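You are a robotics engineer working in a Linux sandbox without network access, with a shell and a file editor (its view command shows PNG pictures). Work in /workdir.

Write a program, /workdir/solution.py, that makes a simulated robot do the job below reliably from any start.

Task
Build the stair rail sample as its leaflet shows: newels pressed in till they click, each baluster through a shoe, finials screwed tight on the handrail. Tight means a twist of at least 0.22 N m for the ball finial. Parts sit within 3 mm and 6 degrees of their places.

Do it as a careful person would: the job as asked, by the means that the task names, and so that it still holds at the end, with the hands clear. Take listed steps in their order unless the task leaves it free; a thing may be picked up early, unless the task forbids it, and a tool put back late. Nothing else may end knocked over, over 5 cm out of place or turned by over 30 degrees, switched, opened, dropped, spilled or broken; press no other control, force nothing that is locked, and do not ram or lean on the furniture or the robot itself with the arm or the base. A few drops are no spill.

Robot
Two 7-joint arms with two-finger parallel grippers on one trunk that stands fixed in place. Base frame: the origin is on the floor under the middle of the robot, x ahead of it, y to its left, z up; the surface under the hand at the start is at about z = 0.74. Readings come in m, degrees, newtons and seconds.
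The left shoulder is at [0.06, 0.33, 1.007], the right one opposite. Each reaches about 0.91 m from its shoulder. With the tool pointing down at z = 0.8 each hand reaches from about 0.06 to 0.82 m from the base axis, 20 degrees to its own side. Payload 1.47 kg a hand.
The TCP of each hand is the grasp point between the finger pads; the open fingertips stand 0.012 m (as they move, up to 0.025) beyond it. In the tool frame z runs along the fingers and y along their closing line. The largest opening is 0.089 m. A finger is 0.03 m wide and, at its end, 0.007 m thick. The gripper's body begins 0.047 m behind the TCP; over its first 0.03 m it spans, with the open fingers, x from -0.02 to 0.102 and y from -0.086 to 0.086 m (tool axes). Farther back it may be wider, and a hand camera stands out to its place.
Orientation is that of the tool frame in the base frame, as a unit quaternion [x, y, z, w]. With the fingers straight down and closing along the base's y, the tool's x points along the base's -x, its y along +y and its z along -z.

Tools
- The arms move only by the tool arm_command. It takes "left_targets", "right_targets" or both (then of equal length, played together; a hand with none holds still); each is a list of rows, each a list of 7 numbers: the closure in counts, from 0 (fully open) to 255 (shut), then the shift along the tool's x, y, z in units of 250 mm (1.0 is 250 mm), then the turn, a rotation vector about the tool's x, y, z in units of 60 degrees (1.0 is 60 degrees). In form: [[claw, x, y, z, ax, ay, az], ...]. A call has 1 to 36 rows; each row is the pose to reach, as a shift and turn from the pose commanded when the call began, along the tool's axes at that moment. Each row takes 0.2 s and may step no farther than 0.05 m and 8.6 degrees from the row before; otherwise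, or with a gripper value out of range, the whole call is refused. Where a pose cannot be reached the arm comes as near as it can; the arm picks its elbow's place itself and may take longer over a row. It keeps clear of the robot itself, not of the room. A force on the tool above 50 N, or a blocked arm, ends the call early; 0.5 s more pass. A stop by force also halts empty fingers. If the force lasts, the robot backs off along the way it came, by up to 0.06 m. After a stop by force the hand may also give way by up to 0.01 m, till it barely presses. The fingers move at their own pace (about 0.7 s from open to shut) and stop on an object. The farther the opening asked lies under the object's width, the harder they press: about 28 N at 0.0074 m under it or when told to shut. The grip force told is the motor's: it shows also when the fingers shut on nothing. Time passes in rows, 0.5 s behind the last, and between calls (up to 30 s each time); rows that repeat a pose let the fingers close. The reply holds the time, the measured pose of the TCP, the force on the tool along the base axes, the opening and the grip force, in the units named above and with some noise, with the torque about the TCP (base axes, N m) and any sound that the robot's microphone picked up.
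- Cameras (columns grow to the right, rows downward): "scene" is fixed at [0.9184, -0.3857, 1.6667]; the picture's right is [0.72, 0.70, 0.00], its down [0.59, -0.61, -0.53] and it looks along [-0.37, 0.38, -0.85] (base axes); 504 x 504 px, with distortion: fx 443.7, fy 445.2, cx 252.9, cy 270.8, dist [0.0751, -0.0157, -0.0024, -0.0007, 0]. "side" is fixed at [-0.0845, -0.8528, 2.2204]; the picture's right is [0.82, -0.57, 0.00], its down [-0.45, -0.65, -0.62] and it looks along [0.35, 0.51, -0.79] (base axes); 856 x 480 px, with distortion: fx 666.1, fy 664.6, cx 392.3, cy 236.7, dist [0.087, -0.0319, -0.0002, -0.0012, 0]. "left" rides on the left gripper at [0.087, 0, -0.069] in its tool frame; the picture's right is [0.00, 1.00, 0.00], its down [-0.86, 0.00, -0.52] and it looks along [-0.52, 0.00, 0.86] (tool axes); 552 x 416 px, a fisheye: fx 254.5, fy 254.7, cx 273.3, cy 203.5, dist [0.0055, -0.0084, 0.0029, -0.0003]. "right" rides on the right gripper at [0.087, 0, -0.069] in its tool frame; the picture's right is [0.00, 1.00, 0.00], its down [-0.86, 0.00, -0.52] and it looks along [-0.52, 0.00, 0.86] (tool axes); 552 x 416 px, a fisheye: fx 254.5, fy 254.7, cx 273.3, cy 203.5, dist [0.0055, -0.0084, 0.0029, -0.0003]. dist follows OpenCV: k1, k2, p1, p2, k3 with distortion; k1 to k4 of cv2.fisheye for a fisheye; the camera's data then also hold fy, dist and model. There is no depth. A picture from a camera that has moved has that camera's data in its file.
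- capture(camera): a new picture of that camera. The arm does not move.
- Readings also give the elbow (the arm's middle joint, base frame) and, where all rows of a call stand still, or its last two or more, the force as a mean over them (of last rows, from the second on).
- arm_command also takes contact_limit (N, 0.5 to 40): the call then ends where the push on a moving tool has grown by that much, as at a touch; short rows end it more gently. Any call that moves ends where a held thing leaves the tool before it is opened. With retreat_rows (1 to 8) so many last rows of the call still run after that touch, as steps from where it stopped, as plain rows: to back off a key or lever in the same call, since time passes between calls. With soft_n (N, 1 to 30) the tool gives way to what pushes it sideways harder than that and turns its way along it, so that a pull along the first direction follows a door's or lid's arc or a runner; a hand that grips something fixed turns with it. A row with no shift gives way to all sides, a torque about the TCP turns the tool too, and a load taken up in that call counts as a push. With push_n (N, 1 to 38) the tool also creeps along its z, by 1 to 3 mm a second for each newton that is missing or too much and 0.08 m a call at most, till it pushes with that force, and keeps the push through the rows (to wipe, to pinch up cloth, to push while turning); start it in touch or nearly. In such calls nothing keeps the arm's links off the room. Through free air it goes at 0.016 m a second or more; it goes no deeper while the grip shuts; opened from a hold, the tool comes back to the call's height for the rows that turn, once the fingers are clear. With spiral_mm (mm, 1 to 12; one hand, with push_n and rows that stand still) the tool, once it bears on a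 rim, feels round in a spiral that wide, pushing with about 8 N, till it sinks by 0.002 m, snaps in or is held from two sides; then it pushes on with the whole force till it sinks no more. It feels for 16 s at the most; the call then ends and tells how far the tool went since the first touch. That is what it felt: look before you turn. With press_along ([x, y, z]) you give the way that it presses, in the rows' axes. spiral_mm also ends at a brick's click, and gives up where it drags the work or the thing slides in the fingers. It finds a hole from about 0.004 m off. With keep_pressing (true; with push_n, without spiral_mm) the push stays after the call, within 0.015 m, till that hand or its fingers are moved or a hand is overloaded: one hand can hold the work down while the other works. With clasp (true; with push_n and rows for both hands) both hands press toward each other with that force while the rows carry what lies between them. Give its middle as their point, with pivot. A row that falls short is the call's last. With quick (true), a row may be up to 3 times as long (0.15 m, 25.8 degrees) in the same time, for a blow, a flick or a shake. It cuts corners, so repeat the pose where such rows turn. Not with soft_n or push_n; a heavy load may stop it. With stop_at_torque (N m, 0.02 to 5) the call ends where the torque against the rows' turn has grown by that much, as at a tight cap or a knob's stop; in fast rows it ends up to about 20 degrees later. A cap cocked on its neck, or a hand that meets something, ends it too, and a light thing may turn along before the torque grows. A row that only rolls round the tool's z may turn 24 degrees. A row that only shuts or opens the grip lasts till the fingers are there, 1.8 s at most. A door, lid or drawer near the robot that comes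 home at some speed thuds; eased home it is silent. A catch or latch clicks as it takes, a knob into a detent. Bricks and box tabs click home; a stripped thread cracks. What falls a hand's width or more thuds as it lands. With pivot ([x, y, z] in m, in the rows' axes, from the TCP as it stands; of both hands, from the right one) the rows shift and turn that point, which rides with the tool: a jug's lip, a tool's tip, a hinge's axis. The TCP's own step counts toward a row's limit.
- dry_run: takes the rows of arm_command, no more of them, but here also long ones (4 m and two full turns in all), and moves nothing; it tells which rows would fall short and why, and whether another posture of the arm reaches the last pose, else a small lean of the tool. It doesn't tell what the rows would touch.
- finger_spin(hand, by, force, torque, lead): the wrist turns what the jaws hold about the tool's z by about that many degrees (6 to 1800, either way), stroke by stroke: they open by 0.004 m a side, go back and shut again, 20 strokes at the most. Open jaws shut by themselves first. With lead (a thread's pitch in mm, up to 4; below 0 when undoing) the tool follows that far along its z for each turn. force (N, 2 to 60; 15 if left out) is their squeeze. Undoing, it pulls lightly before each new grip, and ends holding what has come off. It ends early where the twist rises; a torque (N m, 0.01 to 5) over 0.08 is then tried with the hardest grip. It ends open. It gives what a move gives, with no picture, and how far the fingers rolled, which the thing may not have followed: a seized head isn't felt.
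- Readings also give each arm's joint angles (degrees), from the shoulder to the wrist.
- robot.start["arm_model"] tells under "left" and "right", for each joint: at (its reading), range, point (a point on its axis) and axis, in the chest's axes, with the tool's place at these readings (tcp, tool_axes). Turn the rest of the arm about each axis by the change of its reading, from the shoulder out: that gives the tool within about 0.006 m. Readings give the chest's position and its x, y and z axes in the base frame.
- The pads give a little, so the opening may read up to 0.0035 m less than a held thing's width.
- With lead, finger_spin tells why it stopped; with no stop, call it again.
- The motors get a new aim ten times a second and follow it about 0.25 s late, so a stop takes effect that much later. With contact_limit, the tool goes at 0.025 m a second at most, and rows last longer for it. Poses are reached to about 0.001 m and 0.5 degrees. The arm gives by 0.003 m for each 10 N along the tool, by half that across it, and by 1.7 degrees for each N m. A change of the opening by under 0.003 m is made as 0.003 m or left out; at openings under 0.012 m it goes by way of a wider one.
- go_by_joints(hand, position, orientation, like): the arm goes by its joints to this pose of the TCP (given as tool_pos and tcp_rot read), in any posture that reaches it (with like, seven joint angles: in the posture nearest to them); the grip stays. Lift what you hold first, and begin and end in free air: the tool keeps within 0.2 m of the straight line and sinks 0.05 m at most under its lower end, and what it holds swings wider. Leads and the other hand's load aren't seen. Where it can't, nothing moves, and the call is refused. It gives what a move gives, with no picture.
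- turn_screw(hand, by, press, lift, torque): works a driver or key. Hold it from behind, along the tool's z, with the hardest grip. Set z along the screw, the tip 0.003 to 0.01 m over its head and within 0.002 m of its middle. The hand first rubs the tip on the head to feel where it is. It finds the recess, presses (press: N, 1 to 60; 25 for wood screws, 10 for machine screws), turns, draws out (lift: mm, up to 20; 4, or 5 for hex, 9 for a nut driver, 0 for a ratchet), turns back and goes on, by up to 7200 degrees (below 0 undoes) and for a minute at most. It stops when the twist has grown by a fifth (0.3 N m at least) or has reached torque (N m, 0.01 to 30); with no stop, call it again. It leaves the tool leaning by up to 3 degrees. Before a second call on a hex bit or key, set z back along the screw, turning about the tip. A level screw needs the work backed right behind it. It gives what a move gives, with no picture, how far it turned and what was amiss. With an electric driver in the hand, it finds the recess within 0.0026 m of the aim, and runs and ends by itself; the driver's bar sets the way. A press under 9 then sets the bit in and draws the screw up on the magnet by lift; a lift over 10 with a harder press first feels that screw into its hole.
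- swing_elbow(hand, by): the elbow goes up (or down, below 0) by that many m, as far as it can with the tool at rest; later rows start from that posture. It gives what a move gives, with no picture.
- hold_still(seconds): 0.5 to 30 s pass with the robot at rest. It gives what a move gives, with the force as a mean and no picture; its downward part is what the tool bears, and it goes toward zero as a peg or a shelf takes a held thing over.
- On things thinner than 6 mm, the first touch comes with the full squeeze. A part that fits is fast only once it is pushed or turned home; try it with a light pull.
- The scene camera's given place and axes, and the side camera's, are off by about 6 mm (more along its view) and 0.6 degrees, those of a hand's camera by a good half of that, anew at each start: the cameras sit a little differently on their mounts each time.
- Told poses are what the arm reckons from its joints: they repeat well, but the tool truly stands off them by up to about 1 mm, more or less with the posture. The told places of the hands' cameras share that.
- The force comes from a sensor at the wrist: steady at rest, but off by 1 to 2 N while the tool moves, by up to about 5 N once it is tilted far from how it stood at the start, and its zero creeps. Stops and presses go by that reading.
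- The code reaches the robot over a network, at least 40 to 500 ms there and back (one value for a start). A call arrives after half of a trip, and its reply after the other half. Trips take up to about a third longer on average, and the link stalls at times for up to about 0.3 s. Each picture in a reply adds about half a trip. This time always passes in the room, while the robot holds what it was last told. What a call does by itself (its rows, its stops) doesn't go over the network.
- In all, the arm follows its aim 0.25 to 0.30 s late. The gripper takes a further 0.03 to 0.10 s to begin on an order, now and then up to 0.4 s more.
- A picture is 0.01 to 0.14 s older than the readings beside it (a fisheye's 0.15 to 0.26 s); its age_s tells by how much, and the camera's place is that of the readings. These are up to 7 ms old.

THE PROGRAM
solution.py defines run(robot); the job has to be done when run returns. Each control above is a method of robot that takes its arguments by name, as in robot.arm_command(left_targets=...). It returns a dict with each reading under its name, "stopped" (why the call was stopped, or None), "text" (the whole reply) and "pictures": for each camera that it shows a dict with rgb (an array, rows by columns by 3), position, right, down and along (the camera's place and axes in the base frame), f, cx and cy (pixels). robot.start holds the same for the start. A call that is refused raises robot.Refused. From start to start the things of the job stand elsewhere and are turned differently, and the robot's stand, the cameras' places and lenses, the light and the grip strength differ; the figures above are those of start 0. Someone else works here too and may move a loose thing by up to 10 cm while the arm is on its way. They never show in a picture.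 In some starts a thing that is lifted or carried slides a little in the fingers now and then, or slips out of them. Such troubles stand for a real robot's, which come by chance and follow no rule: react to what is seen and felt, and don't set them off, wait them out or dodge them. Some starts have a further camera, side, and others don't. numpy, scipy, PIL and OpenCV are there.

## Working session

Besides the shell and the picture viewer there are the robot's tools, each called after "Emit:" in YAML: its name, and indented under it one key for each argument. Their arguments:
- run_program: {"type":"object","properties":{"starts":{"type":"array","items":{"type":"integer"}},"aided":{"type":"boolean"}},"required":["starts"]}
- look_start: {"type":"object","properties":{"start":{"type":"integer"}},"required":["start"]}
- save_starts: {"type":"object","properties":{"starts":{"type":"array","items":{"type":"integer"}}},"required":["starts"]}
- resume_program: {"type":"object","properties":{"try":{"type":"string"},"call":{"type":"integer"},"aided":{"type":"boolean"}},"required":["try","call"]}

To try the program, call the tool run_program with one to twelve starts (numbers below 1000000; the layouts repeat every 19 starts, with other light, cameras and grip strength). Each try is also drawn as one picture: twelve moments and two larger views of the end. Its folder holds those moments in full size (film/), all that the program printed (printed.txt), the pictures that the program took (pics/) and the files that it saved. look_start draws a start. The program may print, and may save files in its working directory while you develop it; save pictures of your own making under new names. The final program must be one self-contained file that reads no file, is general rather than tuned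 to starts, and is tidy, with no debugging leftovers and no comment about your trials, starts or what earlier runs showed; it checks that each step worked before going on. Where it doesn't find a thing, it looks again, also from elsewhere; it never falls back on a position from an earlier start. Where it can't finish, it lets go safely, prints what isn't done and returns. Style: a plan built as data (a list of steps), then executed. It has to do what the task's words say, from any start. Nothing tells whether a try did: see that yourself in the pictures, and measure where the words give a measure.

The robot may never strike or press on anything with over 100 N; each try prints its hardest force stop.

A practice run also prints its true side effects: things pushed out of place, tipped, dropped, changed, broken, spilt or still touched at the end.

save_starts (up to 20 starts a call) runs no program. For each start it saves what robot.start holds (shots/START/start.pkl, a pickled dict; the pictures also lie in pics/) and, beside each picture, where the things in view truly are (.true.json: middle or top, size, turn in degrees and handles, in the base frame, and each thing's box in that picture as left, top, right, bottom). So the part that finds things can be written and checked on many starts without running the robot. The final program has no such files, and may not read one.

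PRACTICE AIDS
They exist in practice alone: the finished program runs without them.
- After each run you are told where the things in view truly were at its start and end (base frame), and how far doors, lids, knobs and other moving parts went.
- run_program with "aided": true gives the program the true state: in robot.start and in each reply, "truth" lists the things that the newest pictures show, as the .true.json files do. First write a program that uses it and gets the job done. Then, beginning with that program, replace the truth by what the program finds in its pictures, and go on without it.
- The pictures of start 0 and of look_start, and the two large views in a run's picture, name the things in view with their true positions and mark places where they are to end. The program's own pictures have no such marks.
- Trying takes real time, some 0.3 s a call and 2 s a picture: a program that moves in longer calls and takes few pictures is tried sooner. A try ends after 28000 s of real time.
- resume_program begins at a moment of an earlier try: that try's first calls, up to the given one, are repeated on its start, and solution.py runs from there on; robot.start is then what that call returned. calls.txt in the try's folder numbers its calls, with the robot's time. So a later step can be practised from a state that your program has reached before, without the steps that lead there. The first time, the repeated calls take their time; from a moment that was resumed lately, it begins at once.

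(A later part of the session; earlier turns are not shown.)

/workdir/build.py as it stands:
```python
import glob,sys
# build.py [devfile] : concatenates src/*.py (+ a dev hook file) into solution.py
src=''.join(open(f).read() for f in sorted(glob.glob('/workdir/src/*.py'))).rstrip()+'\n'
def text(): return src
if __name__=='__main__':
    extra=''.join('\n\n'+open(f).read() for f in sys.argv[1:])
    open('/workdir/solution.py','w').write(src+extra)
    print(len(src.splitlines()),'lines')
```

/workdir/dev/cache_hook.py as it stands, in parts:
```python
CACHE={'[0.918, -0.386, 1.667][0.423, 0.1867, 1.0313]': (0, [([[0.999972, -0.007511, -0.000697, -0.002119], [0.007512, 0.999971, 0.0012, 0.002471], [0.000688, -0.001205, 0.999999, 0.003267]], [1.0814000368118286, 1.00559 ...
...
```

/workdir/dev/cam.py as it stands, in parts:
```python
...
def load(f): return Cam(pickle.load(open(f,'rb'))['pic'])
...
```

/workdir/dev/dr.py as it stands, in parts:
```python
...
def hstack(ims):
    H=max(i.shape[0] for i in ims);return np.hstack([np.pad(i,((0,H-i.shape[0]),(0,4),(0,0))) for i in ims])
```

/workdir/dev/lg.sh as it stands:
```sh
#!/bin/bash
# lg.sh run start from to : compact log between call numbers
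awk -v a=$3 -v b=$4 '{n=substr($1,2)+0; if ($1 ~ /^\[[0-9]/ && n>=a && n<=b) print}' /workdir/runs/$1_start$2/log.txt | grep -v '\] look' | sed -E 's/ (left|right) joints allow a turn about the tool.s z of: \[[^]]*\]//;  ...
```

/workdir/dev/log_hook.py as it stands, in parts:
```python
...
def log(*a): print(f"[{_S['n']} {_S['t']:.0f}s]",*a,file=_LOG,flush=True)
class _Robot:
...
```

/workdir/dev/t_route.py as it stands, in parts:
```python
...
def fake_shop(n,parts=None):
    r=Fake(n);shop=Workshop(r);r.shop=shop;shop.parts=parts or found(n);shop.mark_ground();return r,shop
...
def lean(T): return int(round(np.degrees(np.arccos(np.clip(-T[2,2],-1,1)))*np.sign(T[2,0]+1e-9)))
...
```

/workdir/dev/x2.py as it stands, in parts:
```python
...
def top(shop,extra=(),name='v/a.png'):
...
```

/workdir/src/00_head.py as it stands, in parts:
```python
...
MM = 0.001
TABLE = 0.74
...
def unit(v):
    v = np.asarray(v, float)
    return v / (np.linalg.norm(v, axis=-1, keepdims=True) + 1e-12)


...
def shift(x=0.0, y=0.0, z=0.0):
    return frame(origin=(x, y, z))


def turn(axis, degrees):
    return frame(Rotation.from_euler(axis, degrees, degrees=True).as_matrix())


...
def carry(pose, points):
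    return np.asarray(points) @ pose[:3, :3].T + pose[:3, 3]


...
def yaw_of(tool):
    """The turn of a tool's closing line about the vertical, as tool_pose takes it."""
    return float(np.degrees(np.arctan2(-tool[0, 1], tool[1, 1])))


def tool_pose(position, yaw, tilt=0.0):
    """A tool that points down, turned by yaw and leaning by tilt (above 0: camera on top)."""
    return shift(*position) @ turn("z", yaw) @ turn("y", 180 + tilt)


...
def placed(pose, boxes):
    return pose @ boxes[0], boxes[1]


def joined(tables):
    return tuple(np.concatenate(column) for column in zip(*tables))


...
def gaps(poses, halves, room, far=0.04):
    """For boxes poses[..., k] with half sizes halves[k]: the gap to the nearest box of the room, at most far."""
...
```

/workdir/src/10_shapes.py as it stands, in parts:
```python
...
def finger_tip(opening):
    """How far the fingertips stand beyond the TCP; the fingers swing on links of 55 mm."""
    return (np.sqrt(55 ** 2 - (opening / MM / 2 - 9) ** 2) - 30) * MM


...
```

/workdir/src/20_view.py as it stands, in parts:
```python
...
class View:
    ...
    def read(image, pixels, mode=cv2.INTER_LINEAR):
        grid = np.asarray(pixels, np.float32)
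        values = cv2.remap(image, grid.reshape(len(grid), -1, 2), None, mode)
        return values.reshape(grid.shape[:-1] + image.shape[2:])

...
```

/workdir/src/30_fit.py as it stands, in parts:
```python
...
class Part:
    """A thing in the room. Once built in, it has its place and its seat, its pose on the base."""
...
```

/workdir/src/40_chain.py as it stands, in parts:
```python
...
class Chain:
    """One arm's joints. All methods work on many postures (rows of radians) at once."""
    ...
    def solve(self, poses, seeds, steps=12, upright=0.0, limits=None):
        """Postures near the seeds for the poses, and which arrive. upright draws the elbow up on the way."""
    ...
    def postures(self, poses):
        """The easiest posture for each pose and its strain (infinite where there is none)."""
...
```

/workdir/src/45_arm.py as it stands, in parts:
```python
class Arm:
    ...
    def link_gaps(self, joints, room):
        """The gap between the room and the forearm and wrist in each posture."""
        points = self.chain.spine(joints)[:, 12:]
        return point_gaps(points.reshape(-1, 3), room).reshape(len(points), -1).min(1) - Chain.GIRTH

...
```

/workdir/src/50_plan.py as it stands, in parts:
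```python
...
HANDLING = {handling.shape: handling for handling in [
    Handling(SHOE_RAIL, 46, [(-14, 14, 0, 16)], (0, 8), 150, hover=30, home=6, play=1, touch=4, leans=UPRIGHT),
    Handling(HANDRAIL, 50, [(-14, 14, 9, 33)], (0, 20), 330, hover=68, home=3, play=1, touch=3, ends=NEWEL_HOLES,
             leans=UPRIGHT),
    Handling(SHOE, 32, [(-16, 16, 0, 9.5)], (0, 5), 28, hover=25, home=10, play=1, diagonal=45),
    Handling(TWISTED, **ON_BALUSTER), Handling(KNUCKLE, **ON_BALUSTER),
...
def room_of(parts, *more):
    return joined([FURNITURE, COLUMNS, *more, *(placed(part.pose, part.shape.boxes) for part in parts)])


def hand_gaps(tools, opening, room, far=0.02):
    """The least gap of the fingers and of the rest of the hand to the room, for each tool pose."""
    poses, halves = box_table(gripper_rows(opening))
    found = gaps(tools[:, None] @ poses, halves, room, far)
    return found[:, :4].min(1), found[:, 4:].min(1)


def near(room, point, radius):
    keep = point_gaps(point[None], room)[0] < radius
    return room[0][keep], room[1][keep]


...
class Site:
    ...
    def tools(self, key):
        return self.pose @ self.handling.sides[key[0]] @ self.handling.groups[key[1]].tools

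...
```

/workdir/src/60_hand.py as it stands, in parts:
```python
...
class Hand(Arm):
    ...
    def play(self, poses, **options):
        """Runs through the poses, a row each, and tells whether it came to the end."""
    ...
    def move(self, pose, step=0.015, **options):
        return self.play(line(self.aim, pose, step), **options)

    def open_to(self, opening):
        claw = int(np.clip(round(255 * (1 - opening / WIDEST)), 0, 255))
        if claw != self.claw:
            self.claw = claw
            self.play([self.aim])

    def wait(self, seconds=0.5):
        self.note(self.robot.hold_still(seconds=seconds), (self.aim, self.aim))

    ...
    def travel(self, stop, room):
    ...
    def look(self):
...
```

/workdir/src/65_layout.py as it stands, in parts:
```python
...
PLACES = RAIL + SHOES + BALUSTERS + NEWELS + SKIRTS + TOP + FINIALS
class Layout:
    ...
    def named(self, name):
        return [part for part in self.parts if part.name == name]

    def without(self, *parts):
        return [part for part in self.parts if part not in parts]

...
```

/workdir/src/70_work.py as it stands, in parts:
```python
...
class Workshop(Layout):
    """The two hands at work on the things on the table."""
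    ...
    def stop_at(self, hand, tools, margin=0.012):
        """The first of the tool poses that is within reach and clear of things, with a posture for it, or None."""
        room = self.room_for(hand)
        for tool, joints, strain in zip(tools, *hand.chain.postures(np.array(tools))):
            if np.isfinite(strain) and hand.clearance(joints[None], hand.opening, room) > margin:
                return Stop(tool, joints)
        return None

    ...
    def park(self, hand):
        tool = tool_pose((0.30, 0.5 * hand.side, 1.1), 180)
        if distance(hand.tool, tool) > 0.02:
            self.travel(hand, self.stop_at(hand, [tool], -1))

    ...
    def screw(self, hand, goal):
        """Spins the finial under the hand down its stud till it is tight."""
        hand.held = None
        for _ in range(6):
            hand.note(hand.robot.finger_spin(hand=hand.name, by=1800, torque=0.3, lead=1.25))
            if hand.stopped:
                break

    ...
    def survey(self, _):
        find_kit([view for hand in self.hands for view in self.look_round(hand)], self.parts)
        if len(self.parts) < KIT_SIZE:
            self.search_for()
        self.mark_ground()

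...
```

View /workdir/runs/011_start3/film.png

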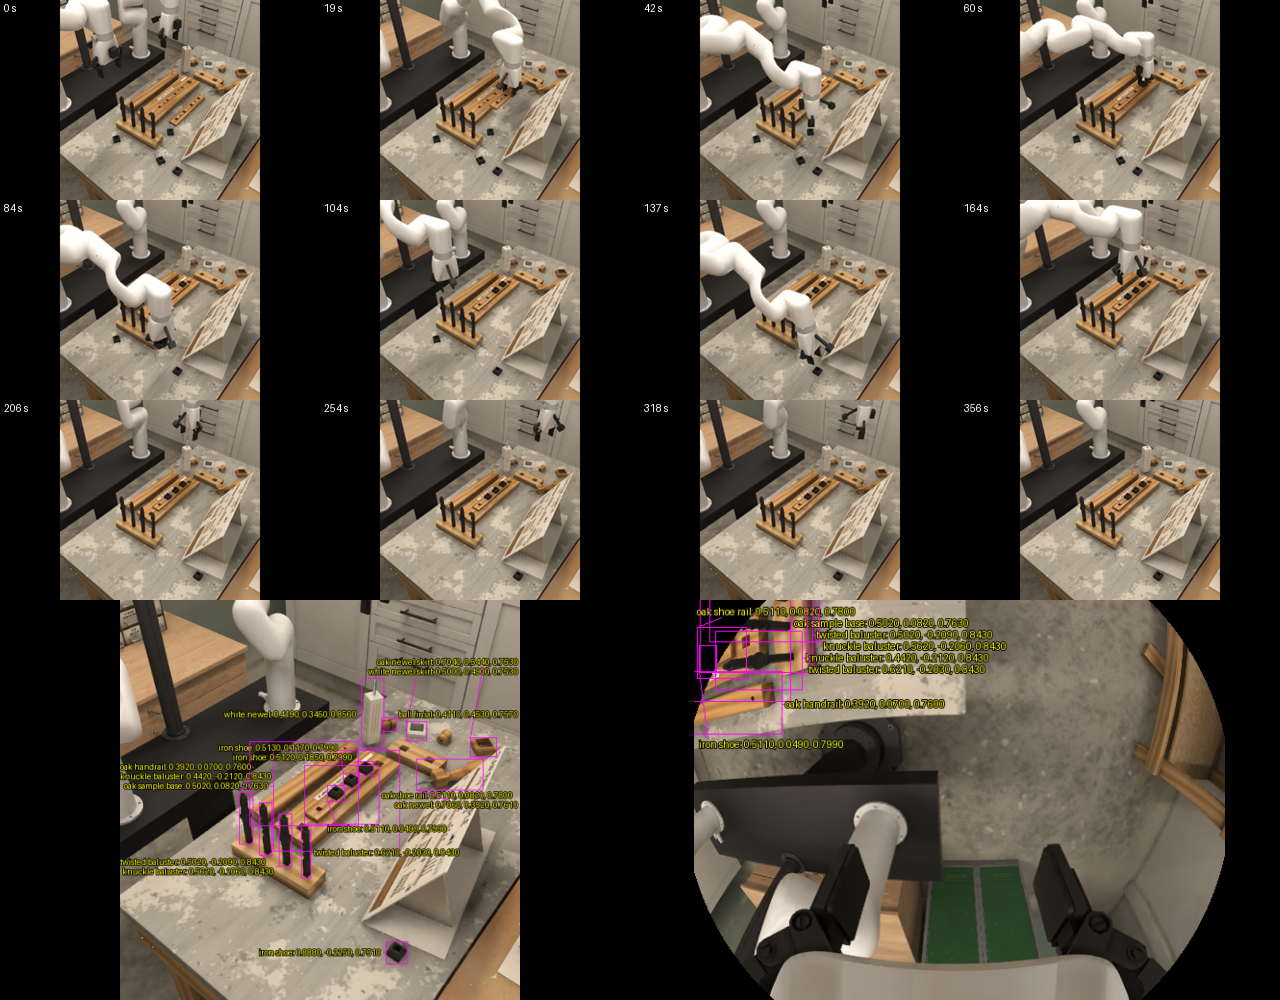

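```bash
cd /workdir; export OMP_NUM_THREADS=1 OPENBLAS_NUM_THREADS=1; cat > dev/x5.py <<'E'
import sys;sys.path.insert(0,'/workdir/dev')
from x2 import *
def state(run,s,n):
    d=pickle.load(open(f'/workdir/runs/{run:03d}_start{s}/v{n:04d}.pkl','rb'));P=[]
    for name,pose,seat,held in d['parts']:
        p=Part(name,SH[name],pose);p.seat=seat;P.append(p)
    base=[p for p in P if p.name=='base'][0]
    for p in P:
        if p.seat is not None: p.place=min((pl for pl in PLACES if pl.name==p.name),key=lambda pl:abs(pl.x-p.seat[0,3]*1000))
    return P
def brute(shop,p):
    H=HANDLING[p.shape];others=shop.without(p);around=room_of(others);h=shop.hands[1]
    groups=[g for g in H.groups if abs(g.width-.032)<1e-4];out=[]
    for dy in range(0,360,15):
        pose=p.pose@turn('z',dy);firsts=np.array([pose@g.tools[0] for g in groups]);J,S=h.chain.postures(firsts)
        for g,j,s in zip(groups,J,S):
            if np.isinf(s): continue
            T=pose@g.tools;f,b=hand_gaps(T,0.05,around);ok=f>0.0014
            if not ok.any(): continue
            k=np.argmax(np.where(ok,b,-1));jj,a=h.chain.solve(T[k],j,limits=Chain.EASY)
            out.append((min(b[k],h.link_gaps(jj,around)[0]),dy,(dy+45)%90-45,round(yaw_of(T[k])),lean(T[k]),b[k].round(4),h.link_gaps(jj,around)[0].round(4),a[0],np.degrees(jj[0]).round()))
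    for o in sorted(out,key=lambda o:-o[0])[:12]: print(*o[1:])
if __name__=='__main__':
  ims=[]
  for r,shop in (fake_shop(3,state(11,3,214)),fake_shop(8)):
    ims.append(top(shop)[:,500:]);p=max(shop.named('shoe'),key=lambda p:p.pose[0,3]);print(p.pose[:3,3],shop.named('leaflet')[0].pose.round(3)[:2]);brute(shop,p)
  cv2.imwrite('v/a.png',np.hstack(ims))
E
python3 dev/x5.py
```

```text
[ 0.886  -0.2242  0.74  ] [[ 0.193  0.981  0.     0.746]
 [-0.981  0.193  0.    -0.005]]
225 -45 -135 65 0.0064 0.0615 True [  -4.   72.    5.   56.   90.   38. -119.]
225 -45 -135 55 0.0054 0.0793 True [  -2.   71.    5.   54.   71.   34. -102.]
225 -45 -135 50 0.0006 0.0748 True [ -1.  71.   5.  52.  60.  34. -91.]
225 -45 -135 70 -0.0009 0.0445 True [  -5.   72.    6.   57.   97.   42. -126.]
225 -45 -135 75 -0.0117 0.0263 True [  -6.   74.    6.   57.  103.   46. -132.]
45 -45 45 -50 -0.015 0.0748 True [-1. 71.  5. 52. 60. 34. 89.]
225 -45 -135 85 -0.0275 -0.0063 True [  -7.   79.    6.   53.  112.   55. -139.]
45 -45 45 -55 -0.0275 0.0793 True [-2. 71.  5. 54. 71. 34. 78.]
45 -45 45 -65 -0.0478 0.0615 True [-4. 72.  5. 56. 90. 38. 61.]
45 -45 45 -70 -0.0584 0.0445 True [-5. 72.  6. 57. 97. 42. 54.]
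45 -45 45 -75 -0.0692 0.0263 True [ -6.  74.   6.  57. 103.  46.  48.]
45 -45 45 -85 -0.0838 -0.0063 True [ -7.  79.   6.  53. 112.  55.  41.]
[ 0.8554 -0.2638  0.74  ] [[-0.004  1.     0.     0.787]
 [-1.    -0.004  0.     0.012]]
165 -15 -124 40 0.0163 0.0451 True [ -4.  77.   4.  38.  40.  51. -82.]
165 -15 -124 45 0.0133 0.0577 True [ -5.  73.   2.  46.  52.  49. -92.]
165 -15 -124 50 0.0101 0.0675 True [  -6.   72.    3.   50.   59.   49. -100.]
150 -30 -139 30 0.0149 0.01 True [  0.  69.   1.  51.  28.  41. -60.]
150 -30 -139 50 0.0098 0.0151 True [ -2.  65.   3.  62.  69.  31. -98.]
330 -30 41 -35 0.0149 0.0082 True [ -0.  67.   2.  56.  37.  36. 112.]
150 -30 -139 35 0.0149 0.0081 True [ -0.  67.   2.  56.  37.  36. -68.]
150 -30 -139 45 0.0136 0.0077 True [ -1.  66.   3.  60.  58.  31. -87.]
330 -30 41 -30 0.0149 0.0075 True [  1.  73.   1.  43.  27.  44. 123.]
345 -15 56 -40 0.0071 0.0579 True [-6. 71.  5. 47. 42. 49. 94.]
165 -15 -124 55 0.0065 0.0708 True [  -6.   73.    3.   49.   66.   50. -105.]
330 -30 41 -40 0.0082 0.0056 True [ -0.  66.   2.  58.  47.  33. 104.]
```

View /workdir/v/a.png

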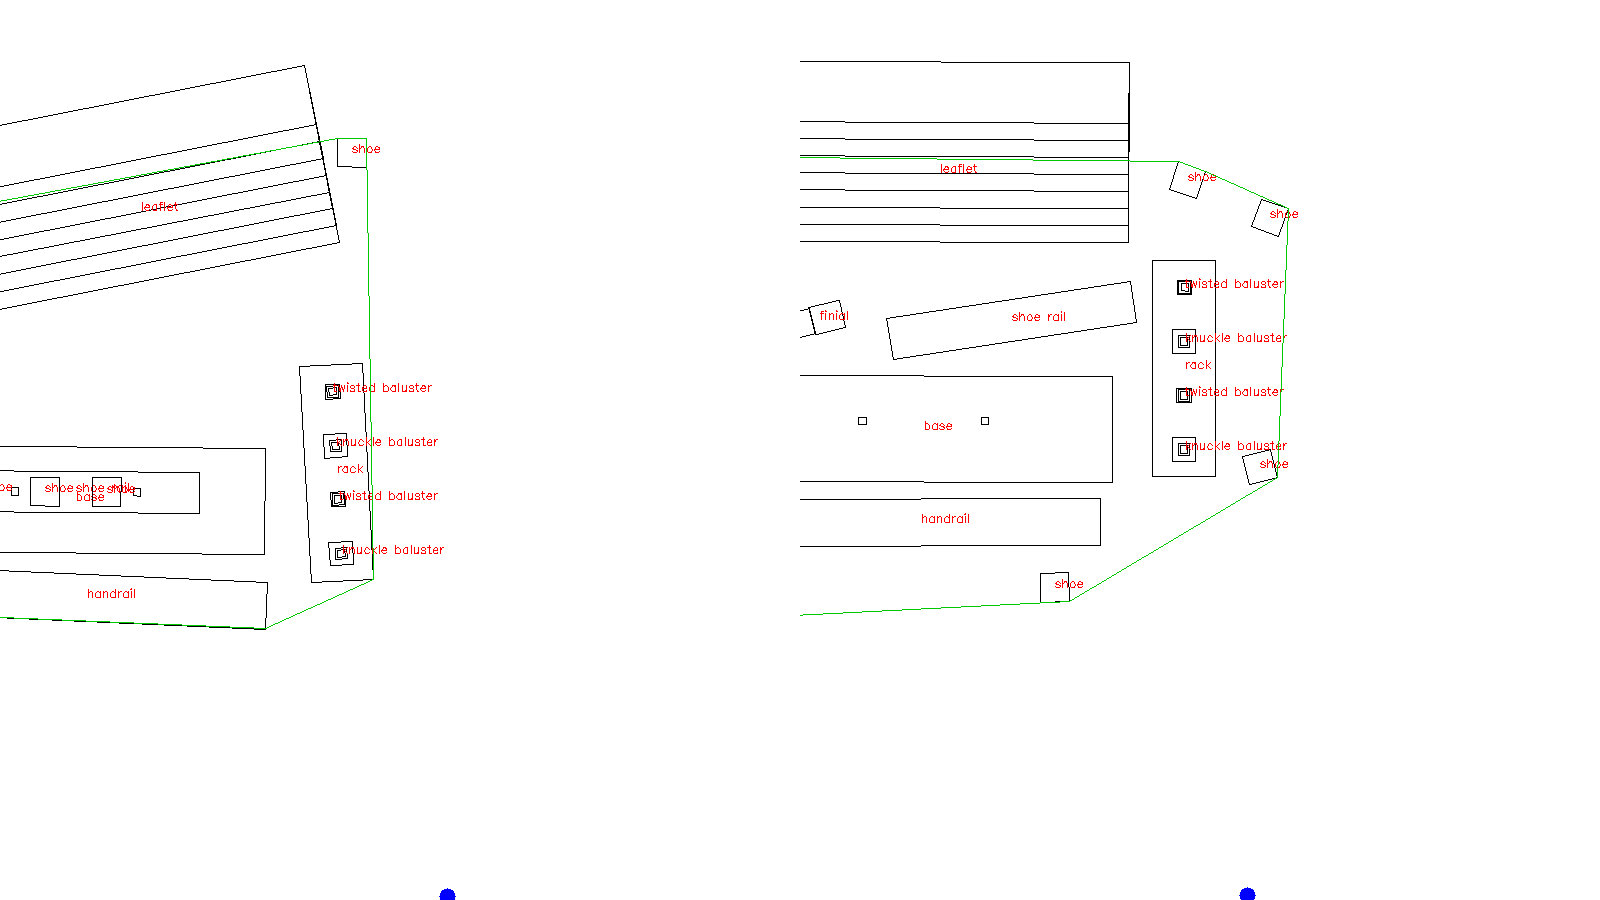

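```bash
cd /workdir; dev/lg.sh 011 14 91 96 260; dev/lg.sh 011 14 117 123 200 | grep -v "fit [a-z ]* moved.*share 0.[4-9]./[0-9][0-9][0-9]" | head -8; dev/lg.sh 011 1 52 60 170; echo; grep -h "\] fin " runs/011_start*/log.txt | sed -E 's/\{.*\}//; s/ (left|right) joints allow.*//; s/  +/ /g' | cut -c1-330 | head -8; grep -h "\] fin " runs/011_start*/log.txt | grep STOP | sed -E 's/\{.*\}//; s/ (left|right) joints allow.*//; s/  +/ /g; s/STOP.*//' | cut -c1-130
```

```text
[91 138s] arm r 1r c255 d[0. 0. 0.] a0.0 p [572.5 -512.2 769. ] F [0.0, -0.5, 0.6] w 0.032 
[93 139s] fit shoe moved [-0.33 -0.43 -0.09] 0.2deg share 0.63/107 vs truth [0.09 -1.07 -0.06] yaw 0.1 tilt 0.0/0
[94 140s] arm r 3r c255 d[-0.52 -0.02 -24.95] a0.0 p [572.2 -511.7 794.3] F [-0.1, -0.5, 0.4] w 0.0268 
[95 142s] go_ r dJ11 J[-19 27 0 111 0 42 -14] p [572.1 -511.7 793.9] F [0.1, -0.2, 0.2] w 0.0 STOP stopped (right hand): the held thing left the tool; the commanded pose is now the measured one stopped (right hand): the held thing left the tool; the commanded 
[95 142s] TROUBLE in build_in the shoe slipped out of the fingers
[95 142s] == clear_hands
[95 142s] == search_for shoe
[96 144s] go_ r dJ1 J[6 35 1 56 -1 89 -89] p [687.6 -261. 1040.6] F [-0.1, -0.1, 0.2] w 0.0 
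[117 169s] fit white skirt moved [0.24 -0.48 0. ] 0.1deg share 0.55/58 vs truth [-0.36 1.42 0. ] yaw -0.0 tilt 0.0/0
[117 169s] fit finial moved [1.08 0.19 0. ] 0.0deg share 0.59/82 vs truth [1.31 1.78 0.47] yaw 0.1 tilt 88.0/88
[117 169s] fit finial moved [0.18 0.29 0. ] 0.0deg share 0.66/60 vs truth [-84.63 51.81 0.47] yaw -14.4 tilt 88.0/88
[117 169s] == build_in shoe
[117 169s] #### direct_move shoe -34 shoe right lean 0 0 w 32/42 cost 0.9 from [572.99 -511.46 740. ] to [461.15 -61.03 788. ] 3s
[117 169s] == take right shoe
[118 179s] arm r 1r c135 d[0. 0. 0.] a0.0 p [472.7 -445.8 1039.9] F [0.3, -0.5, 0.4] w 0.0416 
[119 182s] go_ r dJ1 J[-20 23 1 109 0 48 -13] p [572.4 -510.7 838.7] F [-0.2, -0.5, 0.4] w 0.0416 
[53 109s] fit shoe moved [-0.4 -0.56 0.02] 0.1deg share 0.69/106 vs truth [-2.57 -0.42 0.12] yaw 0.2 tilt 0.0/0
[54 111s] arm r 3r c255 d[0.49 0.18 -25.34] a0.0 p [578.2 -354.8 793.5] F [0.3, 0.2, -0.6] w 0.0318 
[55 114s] go_ r dJ2 J[-3 21 0 82 0 78 14] p [636.9 -368.6 1015.1] F [0.4, -0.2, -1.2] w 0.0318 
[56 116s] go_ r dJ1 J[24 32 -1 75 0 73 30] p [633.7 -84.8 957.9] F [0.3, -0.5, -0.8] w 0.0311 
[57 118s] go_ r dJ1 J[40 44 0 75 0 62 41] p [561.1 90.4 841.7] F [-0.1, -0.5, -0.8] w 0.0311 
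[59 120s] fit shoe moved [0.05 -0.07 -0.3 ] 0.1deg share 0.05/105 vs truth [-1.53 -1.13 6.19] yaw -0.1 tilt 0.3/4
[59 120s] fit shoe moved [-1.71 -0.49 -6.66] 3.1deg share 0.38/118 vs truth [-3.29 -1.55 -0.18] yaw 0.1 tilt 3.3/4
[59 120s] fit base moved [-2.73 -0.09 -0. ] 0.1deg share 0.67/506 vs truth [-2.67 -1.49 0.5 ] yaw -0.1 tilt 0.0/0
[59 120s] fit shoe rail moved [-0.15 0.34 0. ] 0.0deg share 0.53/361 vs truth [-2.14 -0.63 -0.2 ] yaw -0.3 tilt 0.0/0
[59 120s] == lower right
[60 122s] arm r 1r c255 d[-1.97 -2.45 0. ] a3.1 p [559.9 91.7 841.9] F [0.4, -0.5, -0.9] w 0.0311 

[438 965s] fin l p [ 558.8 257.4 1019.7] F [-0.4, 0.9, -0.8] M [-0.13, -0.06, 0.01] w 0.0508 fingers rolled: 1060.0 strokes: 7
[439 1028s] fin l p [ 558.8 257.4 1017.2] F [-0.2, 1.3, -1.2] M [-0.21, -0.03, 0.01] w 0.0508 fingers rolled: 900.0 strokes: 6
[440 1063s] fin l p [ 558.8 257.3 1017.2] F [-0.2, 1.0, -1.4] M [-0.16, -0.02, 0.01] w 0.0508 STOP the twist at the wrist rose to the torque asked for fingers rolled: 205.0 strokes: 4 stopped: the twist at the wrist rose to the torque asked for
[464 1169s] fin r p [ 571.9 -82.5 1021.6] F [-0.5, 0.0, 0.4] M [0.01, -0.07, -0.01] w 0.0508 fingers rolled: 1040.0 strokes: 7
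[465 1232s] fin r p [ 572.7 -82.1 1018. ] F [-0.6, 0.0, 0.3] M [0.0, -0.08, -0.01] w 0.0508 fingers rolled: 890.0 strokes: 6
[466 1267s] fin r p [ 572.7 -82.1 1017.7] F [-0.8, 0.3, 0.6] M [-0.03, -0.11, -0.01] w 0.0508 STOP the twist at the wrist rose to the torque asked for fingers rolled: 232.0 strokes: 4 stopped: the twist at the wrist rose to the torque asked for
[467 1099s] fin l p [ 563.5 227.5 1019.6] F [-0.1, 0.3, -0.5] M [-0.04, -0.04, -0.02] w 0.0508 fingers rolled: 1060.0 strokes: 7
[468 1161s] fin l p [ 562.7 227. 1017.7] F [-0.4, 0.4, -0.5] M [-0.05, -0.08, -0.01] w 0.0508 fingers rolled: 900.0 strokes: 6
[440 1063s] fin l p [ 558.8 257.3 1017.2] F [-0.2, 1.0, -1.4] M [-0.16, -0.02, 0.01] w 0.0508 
[466 1267s] fin r p [ 572.7 -82.1 1017.7] F [-0.8, 0.3, 0.6] M [-0.03, -0.11, -0.01] w 0.0508 
[469 1195s] fin l p [ 563.4 227.4 1016.5] F [-0.5, 0.6, 0.0] M [-0.07, -0.09, -0.02] w 0.0508 
[493 1398s] fin r p [ 556.1 -112.6 1018.2] F [0.8, 1.0, 0.4] M [-0.14, 0.11, 0.0] w 0.05 
[428 997s] fin l p [ 531.8 173.6 1018.5] F [0.4, 0.3, 0.1] M [-0.02, 0.08, -0.01] w 0.0508 
[475 1247s] fin r p [ 506.8 -164.9 1017.5] F [-0.9, 0.0, -0.2] M [0.01, -0.13, 0.01] w 0.05 
[451 1068s] fin l p [ 578.1 253.1 1018. ] F [0.0, 0.4, -0.8] M [-0.05, 0.02, -0.03] w 0.049 
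[476 1268s] fin r p [ 591.4 -86.7 1017.9] F [-0.1, -0.1, -0.5] M [0.02, -0.02, -0.01] w 0.0507 
[439 1067s] fin l p [ 482.7 165.8 1016.8] F [0.5, 0.0, 0.8] M [0.0, 0.06, 0.01] w 0.0487 
[463 1266s] fin r p [ 464.5 -172.4 1018.9] F [-0.7, -0.6, -0.4] M [0.08, -0.12, 0.02] w 0.0508 
[459 980s] fin l p [ 564. 137.2 1018.6] F [0.2, 0.0, 0.2] M [-0.01, 0.03, -0.01] w 0.0509 
[483 1174s] fin r p [ 579.9 -202.3 1018.1] F [0.2, -0.2, 0.0] M [0.0, 0.01, 0.04] w 0.0509 
[467 999s] fin l p [ 466.6 225.2 1024.9] F [-0.3, 0.0, 0.1] M [-0.02, -0.04, -0.02] w 0.0492 
[491 1195s] fin r p [ 445.7 -114. 1018.6] F [0.1, 0.0, -1.6] M [-0.02, 0.01, -0.02] w 0.0508 
[425 996s] fin l p [ 511.7 263.8 1020.4] F [0.1, 0.3, 0.7] M [-0.05, 0.02, -0.01] w 0.0511 
[450 1196s] fin r p [ 513.1 -76.3 1025.5] F [0.2, 0.0, 0.3] M [0.0, 0.0, 0.0] w 0.0511 
```

```bash
cd /workdir; python3 - <<'E'
import pickle,glob,re
for s in (0,1,2,6,9,10,13,15):
    fs=sorted(glob.glob(f'runs/011_start{s}/v0*.pkl'));d=pickle.load(open(fs[-1],'rb'))
    print(s,[(t['name'][:12],t['centre'][2],t['tilt']) for t in d['truth'] if 'finial' in t['name'] or 'handrail' in t['name']])
    L=open(f'runs/011_start{s}/log.txt').read()
    out=[]
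    for m in re.finditer(r'p \[([^\]]*)\][^\n]*\n[^\n]*== screw[^\n]*\n((?:[^\n]*\] fin [^\n]*\n)+)',L):
        out.append((m[1].split()[2],[(x.split()[2],r) for x,r in re.findall(r'p \[([^\]]*)\].*?rolled: (\d+)',m[2])]))
    print('   ',out)
E
python3 -c "
import pickle;d=pickle.load(open('/workdir/runs/011_start0/v0444.pkl','rb'));print(d['truth'][0],[t['name'] for t in d['truth']])"; cat runs/011_start0/printed.txt | tail -3; ls runs/011_start0 | grep -v '^v0'; tail -3 runs/011_start0/calls.txt
```

```text
0 [('oak handrail', 0.95, 0), ('ball finial', 0.996, 0)]
    [('1023.', [('1019.7', '1060'), ('1017.2', '900'), ('1017.2', '205')]), ('1023.8', [('1021.6', '1040'), ('1018.', '890'), ('1017.7', '232')])]
1 [('oak handrail', 0.95, 0), ('ball finial', 0.996, 0)]
    [('1023.6', [('1019.6', '1060'), ('1017.7', '900'), ('1016.5', '193')]), ('1024.2', [('1021.7', '1030'), ('1019.', '900'), ('1018.2', '232')])]
2 [('oak handrail', 0.95, 0), ('ball finial', 0.996, 0)]
    [('1023.1', [('1020.7', '1080'), ('1019.2', '900'), ('1018.6', '196')]), ('1024.5', [('1020.8', '1040'), ('1018.', '900'), ('1018.1', '232')])]
6 [('oak handrail', 0.95, 0), ('ball finial', 0.996, 0)]
    [('1030.6', [('1027.2', '1070'), ('1024.9', '900'), ('1024.9', '182')]), ('1023.9', [('1021.2', '1020'), ('1019.4', '900'), ('1018.6', '256')])]
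9 [('oak handrail', 0.95, 0), ('ball finial', 0.996, 0)]
    [('1025.8', [('1024.1', '1060'), ('1021.7', '900'), ('1020.4', '362')]), ('1031.6', [('1028.7', '1020'), ('1025.3', '900'), ('1025.5', '238')])]
10 [('oak handrail', 0.95, 0), ('ball finial', 0.996, 0)]
    [('1023.9', [('1020.9', '1070'), ('1018.5', '900'), ('1018.5', '189')]), ('1024.8', [('1021.3', '1030'), ('1018.3', '900'), ('1017.5', '232')])]
13 [('oak handrail', 0.95, 0), ('ball finial', 0.996, 0)]
    [('1024.', [('1021.', '1070'), ('1018.3', '900'), ('1018.', '183')]), ('1024.5', [('1020.6', '1040'), ('1018.2', '900'), ('1017.9', '212')])]
15 [('oak handrail', 0.95, 0), ('ball finial', 0.996, 0)]
    [('1023.1', [('1020.1', '1070'), ('1017.2', '900'), ('1016.8', '182')]), ('1023.7', [('1021.1', '1030'), ('1019.9', '900'), ('1018.9', '236')])]
{'name': 'oak sample base', 'centre': [0.557, 0.087, 0.763], 'size': [0.42, 0.118, 0.047], 'yaw': -88.0, 'tilt': 0, 'foot_top_z': [0.74, 0.787]} ['oak sample base', 'oak shoe rail', 'iron shoe', 'twisted baluster', 'iron shoe', 'knuckle baluster', 'iron shoe', 'knuckle baluster', 'iron shoe', 'twisted baluster', 'white newel skirt', 'oak newel skirt', 'oak handrail', 'white newel', 'oak newel', 'ball finial']
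The stair rail sample is built.
calls.txt
film
film.png
log.txt
pics
printed.txt
solution.py
469 1271.7 s hold_still
470 1272.0 s capture
471 1274.4 s go_by_joints
```

```bash
cd /workdir; cat > dev/x_pinch.py <<'E'
def _truth_pose(hand,near):
    hand.look();T=[t for t in _S['truth'] if t['name']=='iron shoe'];t=min(T,key=lambda t:np.linalg.norm(np.array(t['centre'])[:2]-near[:2]))
    return np.array(t['centre']),t['yaw'],t['tilt']
def _run(robot):
    shop=Workshop(robot);shop.survey(None);hand=shop.hands[1];shop.park(shop.hands[0])
    shoe=max(shop.named('shoe'),key=lambda p:gaps(*placed(p.pose,p.shape.boxes),room_of(shop.without(p))[0][8:][None][0:1][0:1][0][:0] if 0 else joined(placed(o.pose,o.shape.boxes) for o in shop.without(p)),0.2).min()-abs(p.pose[0,3]-0.68)/3)
    c=shoe.middle;shop.parts=shop.without(shoe);hand.open_to(0.054)
    shop.travel(hand,shop.stop_at(hand,[tool_pose(c+(0,0,0.12),180)]))
    c,yaw,_=_truth_pose(hand,c)
    for lean,delta,low,off in TRIALS:
        if tool_pose((0,0,0),180,lean)[0,2]<0: lean=-lean
        y=min((yaw+s*delta+90*k for k in range(-4,8) for s in (1,-1)),key=lambda y:abs(y-170))
        T=tool_pose((0,0,0),y,lean);tip=finger_tip(0.04)
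        corner=min((carry(T,(x,0,tip)) for x in ((-.015,.015) if lean else (0,))),key=lambda p:p[2])
        T=shift(*(np.array([c[0],c[1],TABLE+low*MM])-corner+off*MM*unit(T[:3,2]*[1,1,0])))@T
        try:
            shop.travel(hand,shop.stop_at(hand,[shift(z=0.04)@T],0.0))
        except Exception as e: print('skip',lean,delta,e);continue
        hand.move(T,0.004,contact_limit=8);hand.open_to(0);w0=hand.opening
        hand.move(shift(z=0.04)@T,0.01);w1=hand.opening
        hand.play([shift(y=0.03,z=0.04)@T,shift(z=0.04)@T]*2);hand.wait(3);w2=hand.opening
        c2,yaw2,tilt2=_truth_pose(hand,c)
        hand.move(T,0.004,contact_limit=5);hand.open_to(0.054);hand.move(shift(z=0.04)@T,0.01)
        c3,yaw3,tilt3=_truth_pose(hand,c)
        print(f'lean {lean} delta {delta} low {low} off {off}: w {w0*1000:.1f} {w1*1000:.1f} {w2*1000:.1f} held dz {(c2[2]-c[2])*1000:.0f} dyaw {yaw2-yaw:.0f} tilt {tilt2} after {np.round((c3-c)*1000)} tilt {tilt3}',flush=True)
        c,yaw=c3,yaw3
        if tilt3>20: break
_n=None
def run(robot):
    global TRIALS
    k=int(abs(robot.start['left_tool_pos'][0])*1e4)%1
    key=str(np.round(robot.start['pictures']['scene']['position'],3).tolist())+str(robot.start['left_tool_pos']);s=CACHE[key][0]
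    TRIALS={0:[(45,15,2,0),(45,30,2,0),(45,45,2,0),(45,22,2,0),(45,8,2,0)],
            1:[(45,15,8,0),(45,30,8,0),(45,45,8,0),(45,0,8,0),(45,30,12,0)],
            4:[(60,15,2,0),(60,30,2,0),(60,45,2,0),(60,30,2,-6),(60,45,2,-6)],
            13:[(25,15,2,0),(25,30,2,0),(0,15,2,0),(0,30,2,0),(45,38,2,-5)]}[s]
    try: _run(_Robot(robot))
    except Exception as e: print(traceback.format_exc())
E
python3 build.py dev/cache_hook.py dev/log_hook.py dev/x_pinch.py; python3 -c "import solution"
```

```text
1841 lines
```

Emit:
run_program:
  starts: [0,1,4,13]
  aided: true

```text
start 0: the program ran to its end; ended at 5 s after 2 calls; force stops 0; side effects: none; picture: runs/012_start0/film.png
truly, at the start (base frame, m): oak sample base middle [0.557, 0.087, 0.763], turned -88.0 degrees; oak shoe rail middle [0.709, 0.122, 0.748], turned 73.0 degrees; iron shoe middle [0.711, -0.08, 0.751], turned 158.0 degrees; twisted baluster middle [0.546, -0.231, 0.843], turned -97.0 degrees; iron shoe middle [0.584, -0.334, 0.751], turned -137.0 degrees; knuckle baluster middle [0.486, -0.224, 0.843], turned -97.0 degrees; iron shoe middle [0.826, -0.145, 0.751], turned -75.0 degrees; knuckle baluster middle [0.605, -0.239, 0.843], turned -97.0 degrees; iron shoe middle [0.398, -0.288, 0.751], turned -18.0 degrees; twisted baluster middle [0.665, -0.246, 0.843], turned -97.0 degrees; white newel skirt middle [0.439, 0.546, 0.753], turned 99.0 degrees; oak newel skirt middle [0.689, 0.452, 0.753], turned 173.0 degrees; oak handrail middle [0.448, 0.053, 0.76], turned -90.0 degrees; white newel middle [0.392, 0.376, 0.761], turned -85.0 degrees; oak newel middle [0.68, 0.578, 0.761], turned -35.0 degrees; ball finial middle [0.574, 0.568, 0.757], turned -167.0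 degrees
truly, at the end (base frame, m): oak sample base middle [0.557, 0.087, 0.763], turned -88.0 degrees; oak shoe rail middle [0.709, 0.122, 0.748], turned 73.0 degrees; iron shoe middle [0.711, -0.08, 0.751], turned 158.0 degrees; twisted baluster middle [0.546, -0.231, 0.843], turned -97.0 degrees; iron shoe middle [0.584, -0.334, 0.751], turned -137.0 degrees; knuckle baluster middle [0.486, -0.224, 0.843], turned -97.0 degrees; iron shoe middle [0.826, -0.145, 0.751], turned -75.0 degrees; knuckle baluster middle [0.605, -0.239, 0.843], turned -97.0 degrees; iron shoe middle [0.398, -0.288, 0.751], turned -18.0 degrees; twisted baluster middle [0.665, -0.246, 0.843], turned -97.0 degrees; white newel skirt middle [0.439, 0.546, 0.753], turned 99.0 degrees; oak newel skirt middle [0.689, 0.452, 0.753], turned 173.0 degrees; oak handrail middle [0.448, 0.053, 0.76], turned -90.0 degrees; white newel middle [0.392, 0.376, 0.761], turned -85.0 degrees; oak newel middle [0.68, 0.578, 0.761], turned -35.0 degrees; ball finial middle [0.574, 0.568, 0.757], turned -167.0 degrees
Traceback (most recent call last):
  File "solution.py", line 1967, in run
    try: _run(_Robot(robot))
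         ~~~~^^^^^^^^^^^^^^^
  File "solution.py", line 1938, in _run
    shop.travel(hand,shop.stop_at(hand,[tool_pose(c+(0,0,0.12),180)]))
    ~~~~~~~~~~~^^^^^^^^^^^^^^^^^^^^^^^^^^^^^^^^^^^^^^^^^^^^^^^^^^^^^^^
  File "solution.py", line 1540, in travel
    hand.travel(stop, self.room_for(hand))
    ~~~~~~~~~~~^^^^^^^^^^^^^^^^^^^^^^^^^^^
  File "solution.py", line 1367, in travel
    corners = next((corners for corners in tries if corners is not None), None)
  File "solution.py", line 1367, in <genexpr>
    corners = next((corners for corners in tries if corners is not None), None)
                                           ^^^^^
  File "solution.py", line 1365, in <genexpr>
    tries = (self.route(self.joints, stop.joints, self.opening, room, load, margin)
                                     ^^^^^^^^^^^
AttributeError: 'NoneType' object has no attribute 'joints'

start 1: the program ran to its end; ended at 5 s after 2 calls; force stops 0; side effects: none; picture: runs/012_start1/film.png
truly, at the start (base frame, m): oak sample base middle [0.551, 0.058, 0.763], turned -91.0 degrees; oak shoe rail middle [0.676, 0.086, 0.748], turned -93.0 degrees; iron shoe middle [0.579, -0.354, 0.751], turned 69.0 degrees; twisted baluster middle [0.559, -0.246, 0.843], turned -98.0 degrees; iron shoe middle [0.758, -0.123, 0.751], turned 114.0 degrees; knuckle baluster middle [0.5, -0.238, 0.843], turned -98.0 degrees; iron shoe middle [0.407, -0.26, 0.751], turned -151.0 degrees; knuckle baluster middle [0.619, -0.254, 0.843], turned -98.0 degrees; iron shoe middle [0.764, -0.354, 0.751], turned 42.0 degrees; twisted baluster middle [0.678, -0.263, 0.843], turned -98.0 degrees; white newel skirt middle [0.594, 0.587, 0.753], turned -115.0 degrees; oak newel skirt middle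 [0.738, 0.505, 0.753], turned -15.0 degrees; oak handrail middle [0.445, 0.08, 0.76], turned -90.0 degrees; white newel middle [0.386, 0.328, 0.761], turned 83.0 degrees; oak newel middle [0.669, 0.27, 0.856], turned 134.0 degrees; ball finial middle [0.619, 0.464, 0.757], turned -61.0 degrees
truly, at the end (base frame, m): oak sample base middle [0.551, 0.058, 0.763], turned -91.0 degrees; oak shoe rail middle [0.676, 0.086, 0.748], turned -93.0 degrees; iron shoe middle [0.579, -0.354, 0.751], turned 69.0 degrees; twisted baluster middle [0.559, -0.246, 0.843], turned -98.0 degrees; iron shoe middle [0.758, -0.123, 0.751], turned 114.0 degrees; knuckle baluster middle [0.5, -0.238, 0.843], turned -98.0 degrees; iron shoe middle [0.407, -0.26, 0.751], turned -151.0 degrees; knuckle baluster middle [0.619, -0.254, 0.843], turned -98.0 degrees; iron shoe middle [0.764, -0.354, 0.751], turned 42.0 degrees; twisted baluster middle [0.678, -0.263, 0.843], turned -98.0 degrees; white newel skirt middle [0.594, 0.587, 0.753], turned -115.0 degrees; oak newel skirt middle [0.738, 0.505, 0.753], turned -15.0 degrees; oak handrail middle [0.445, 0.08, 0.76], turned -90.0 degrees; white newel middle [0.386, 0.328, 0.761], turned 83.0 degrees; oak newel middle [0.669, 0.27, 0.856], turned 134.0 degrees; ball finial middle [0.619, 0.464, 0.757], turned -61.0 degrees
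Traceback (most recent call last):
  File "solution.py", line 1967, in run
    try: _run(_Robot(robot))
         ~~~~^^^^^^^^^^^^^^^
  File "solution.py", line 1938, in _run
    shop.travel(hand,shop.stop_at(hand,[tool_pose(c+(0,0,0.12),180)]))
    ~~~~~~~~~~~^^^^^^^^^^^^^^^^^^^^^^^^^^^^^^^^^^^^^^^^^^^^^^^^^^^^^^^
  File "solution.py", line 1540, in travel
    hand.travel(stop, self.room_for(hand))
    ~~~~~~~~~~~^^^^^^^^^^^^^^^^^^^^^^^^^^^
  File "solution.py", line 1367, in travel
    corners = next((corners for corners in tries if corners is not None), None)
  File "solution.py", line 1367, in <genexpr>
    corners = next((corners for corners in tries if corners is not None), None)
                                           ^^^^^
  File "solution.py", line 1365, in <genexpr>
    tries = (self.route(self.joints, stop.joints, self.opening, room, load, margin)
                                     ^^^^^^^^^^^
AttributeError: 'NoneType' object has no attribute 'joints'

start 4: the program ran to its end; ended at 13 s after 6 calls; force stops 0; side effects: none; picture: runs/012_start4/film.png
truly, at the start (base frame, m): oak sample base middle [0.518, -0.021, 0.763], turned -91.0 degrees; oak shoe rail middle [0.66, 0.0, 0.748], turned -100.0 degrees; iron shoe middle [0.681, -0.179, 0.751], turned -23.0 degrees; twisted baluster middle [0.521, -0.31, 0.843], turned -95.0 degrees; iron shoe middle [0.377, -0.26, 0.751], turned -39.0 degrees; knuckle baluster middle [0.461, -0.305, 0.843], turned -95.0 degrees; iron shoe middle [0.458, -0.397, 0.751], turned 159.0 degrees; knuckle baluster middle [0.581, -0.315, 0.843], turned -95.0 degrees; iron shoe middle [0.736, -0.319, 0.751], turned -98.0 degrees; twisted baluster middle [0.641, -0.319, 0.843], turned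 -95.0 degrees; white newel skirt middle [0.388, 0.268, 0.753], turned 56.0 degrees; oak newel skirt middle [0.477, 0.438, 0.753], turned 100.0 degrees; oak handrail middle [0.405, -0.021, 0.76], turned -88.0 degrees; white newel middle [0.563, 0.372, 0.856], turned 174.0 degrees; oak newel middle [0.705, 0.291, 0.761], turned -97.0 degrees; ball finial middle [0.64, 0.349, 0.757], turned -147.0 degrees
truly, at the end (base frame, m): oak sample base middle [0.518, -0.021, 0.763], turned -91.0 degrees; oak shoe rail middle [0.66, 0.0, 0.748], turned -100.0 degrees; iron shoe middle [0.681, -0.179, 0.751], turned -23.0 degrees; twisted baluster middle [0.521, -0.31, 0.843], turned -95.0 degrees; iron shoe middle [0.377, -0.26, 0.751], turned -39.0 degrees; knuckle baluster middle [0.461, -0.305, 0.843], turned -95.0 degrees; iron shoe middle [0.458, -0.397, 0.751], turned 159.0 degrees; knuckle baluster middle [0.581, -0.315, 0.843], turned -95.0 degrees; iron shoe middle [0.736, -0.319, 0.751], turned -98.0 degrees; twisted baluster middle [0.641, -0.319, 0.843], turned -95.0 degrees; white newel skirt middle [0.388, 0.268, 0.753], turned 56.0 degrees; oak newel skirt middle [0.477, 0.438, 0.753], turned 100.0 degrees; oak handrail middle [0.405, -0.021, 0.76], turned -88.0 degrees; white newel middle [0.563, 0.372, 0.856], turned 174.0 degrees; oak newel middle [0.705, 0.291, 0.761], turned -97.0 degrees; ball finial middle [0.64, 0.349, 0.757], turned -147.0 degrees
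skip 60 15 'NoneType' object has no attribute 'joints'
skip 60 30 'NoneType' object has no attribute 'joints'
skip 60 45 'NoneType' object has no attribute 'joints'
skip 60 30 'NoneType' object has no attribute 'joints'
skip 60 45 'NoneType' object has no attribute 'joints'

start 13: the program ran to its end; ended at 131 s after 70 calls; force stops 0; side effects: none; picture: runs/012_start13/film.png
truly, at the start (base frame, m): oak sample base middle [0.577, 0.083, 0.763], turned -88.0 degrees; oak shoe rail middle [0.718, 0.076, 0.748], turned -75.0 degrees; iron shoe middle [0.738, -0.199, 0.751], turned 39.0 degrees; twisted baluster middle [0.541, -0.205, 0.843], turned -101.0 degrees; iron shoe middle [0.704, -0.314, 0.751], turned -130.0 degrees; knuckle baluster middle [0.482, -0.193, 0.843], turned -101.0 degrees; iron shoe middle [0.577, -0.441, 0.751], turned 70.0 degrees; knuckle baluster middle [0.6, -0.217, 0.843], turned -101.0 degrees; iron shoe middle [0.481, -0.308, 0.751], turned 162.0 degrees; twisted baluster middle [0.659, -0.229, 0.843], turned -101.0 degrees; white newel skirt middle [0.405, 0.322, 0.753], turned 172.0 degrees; oak newel skirt middle [0.659, 0.512, 0.753], turned -144.0 degrees; oak handrail middle [0.452, 0.071, 0.76], turned -91.0 degrees; white newel middle [0.8, 0.383, 0.761], turned -111.0 degrees; oak newel middle [0.456, 0.514, 0.761], turned 118.0 degrees; ball finial middle [0.563, 0.48, 0.757], turned -88.0 degrees
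truly, at the end (base frame, m): oak sample base middle [0.577, 0.083, 0.763], turned -88.0 degrees; oak shoe rail middle [0.718, 0.076, 0.748], turned -75.0 degrees; iron shoe middle [0.738, -0.199, 0.751], turned 39.0 degrees; twisted baluster middle [0.541, -0.205, 0.843], turned -101.0 degrees; iron shoe middle [0.704, -0.314, 0.751], turned -130.0 degrees; knuckle baluster middle [0.482, -0.193, 0.843], turned -101.0 degrees; iron shoe middle [0.577, -0.437, 0.751], turned 102.0 degrees; knuckle baluster middle [0.6, -0.217, 0.843], turned -101.0 degrees; iron shoe middle [0.481, -0.308, 0.751], turned 162.0 degrees; twisted baluster middle [0.659, -0.229, 0.843], turned -101.0 degrees; white newel skirt middle [0.405, 0.322, 0.753], turned 172.0 degrees; oak newel skirt middle [0.659, 0.512, 0.753], turned -144.0 degrees; oak handrail middle [0.452, 0.071, 0.76], turned -91.0 degrees; white newel middle [0.8, 0.383, 0.761], turned -111.0 degrees; oak newel middle [0.456, 0.514, 0.761], turned 118.0 degrees; ball finial middle [0.563, 0.48, 0.757], turned -88.0 degrees
lean 25 delta 15 low 2 off 0: w 32.0 32.0 32.0 held dz 40 dyaw 14 tilt 0 after [-3.  0.  0.] tilt 0
lean 25 delta 30 low 2 off 0: w 33.3 33.3 33.3 held dz 40 dyaw -24 tilt 0 after [-7.  4.  0.] tilt 0
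lean 0 delta 15 low 2 off 0: w 32.0 32.0 32.0 held dz 39 dyaw 15 tilt 0 after [0. 0. 0.] tilt 0
lean 0 delta 30 low 2 off 0: w 43.2 43.2 43.2 held dz 40 dyaw 1 tilt 0 after [ 0. -1.  0.] tilt 0
lean 45 delta 38 low 2 off -5: w 33.7 33.7 33.7 held dz 39 dyaw 24 tilt 0 after [10.  1.  0.] tilt 0
```

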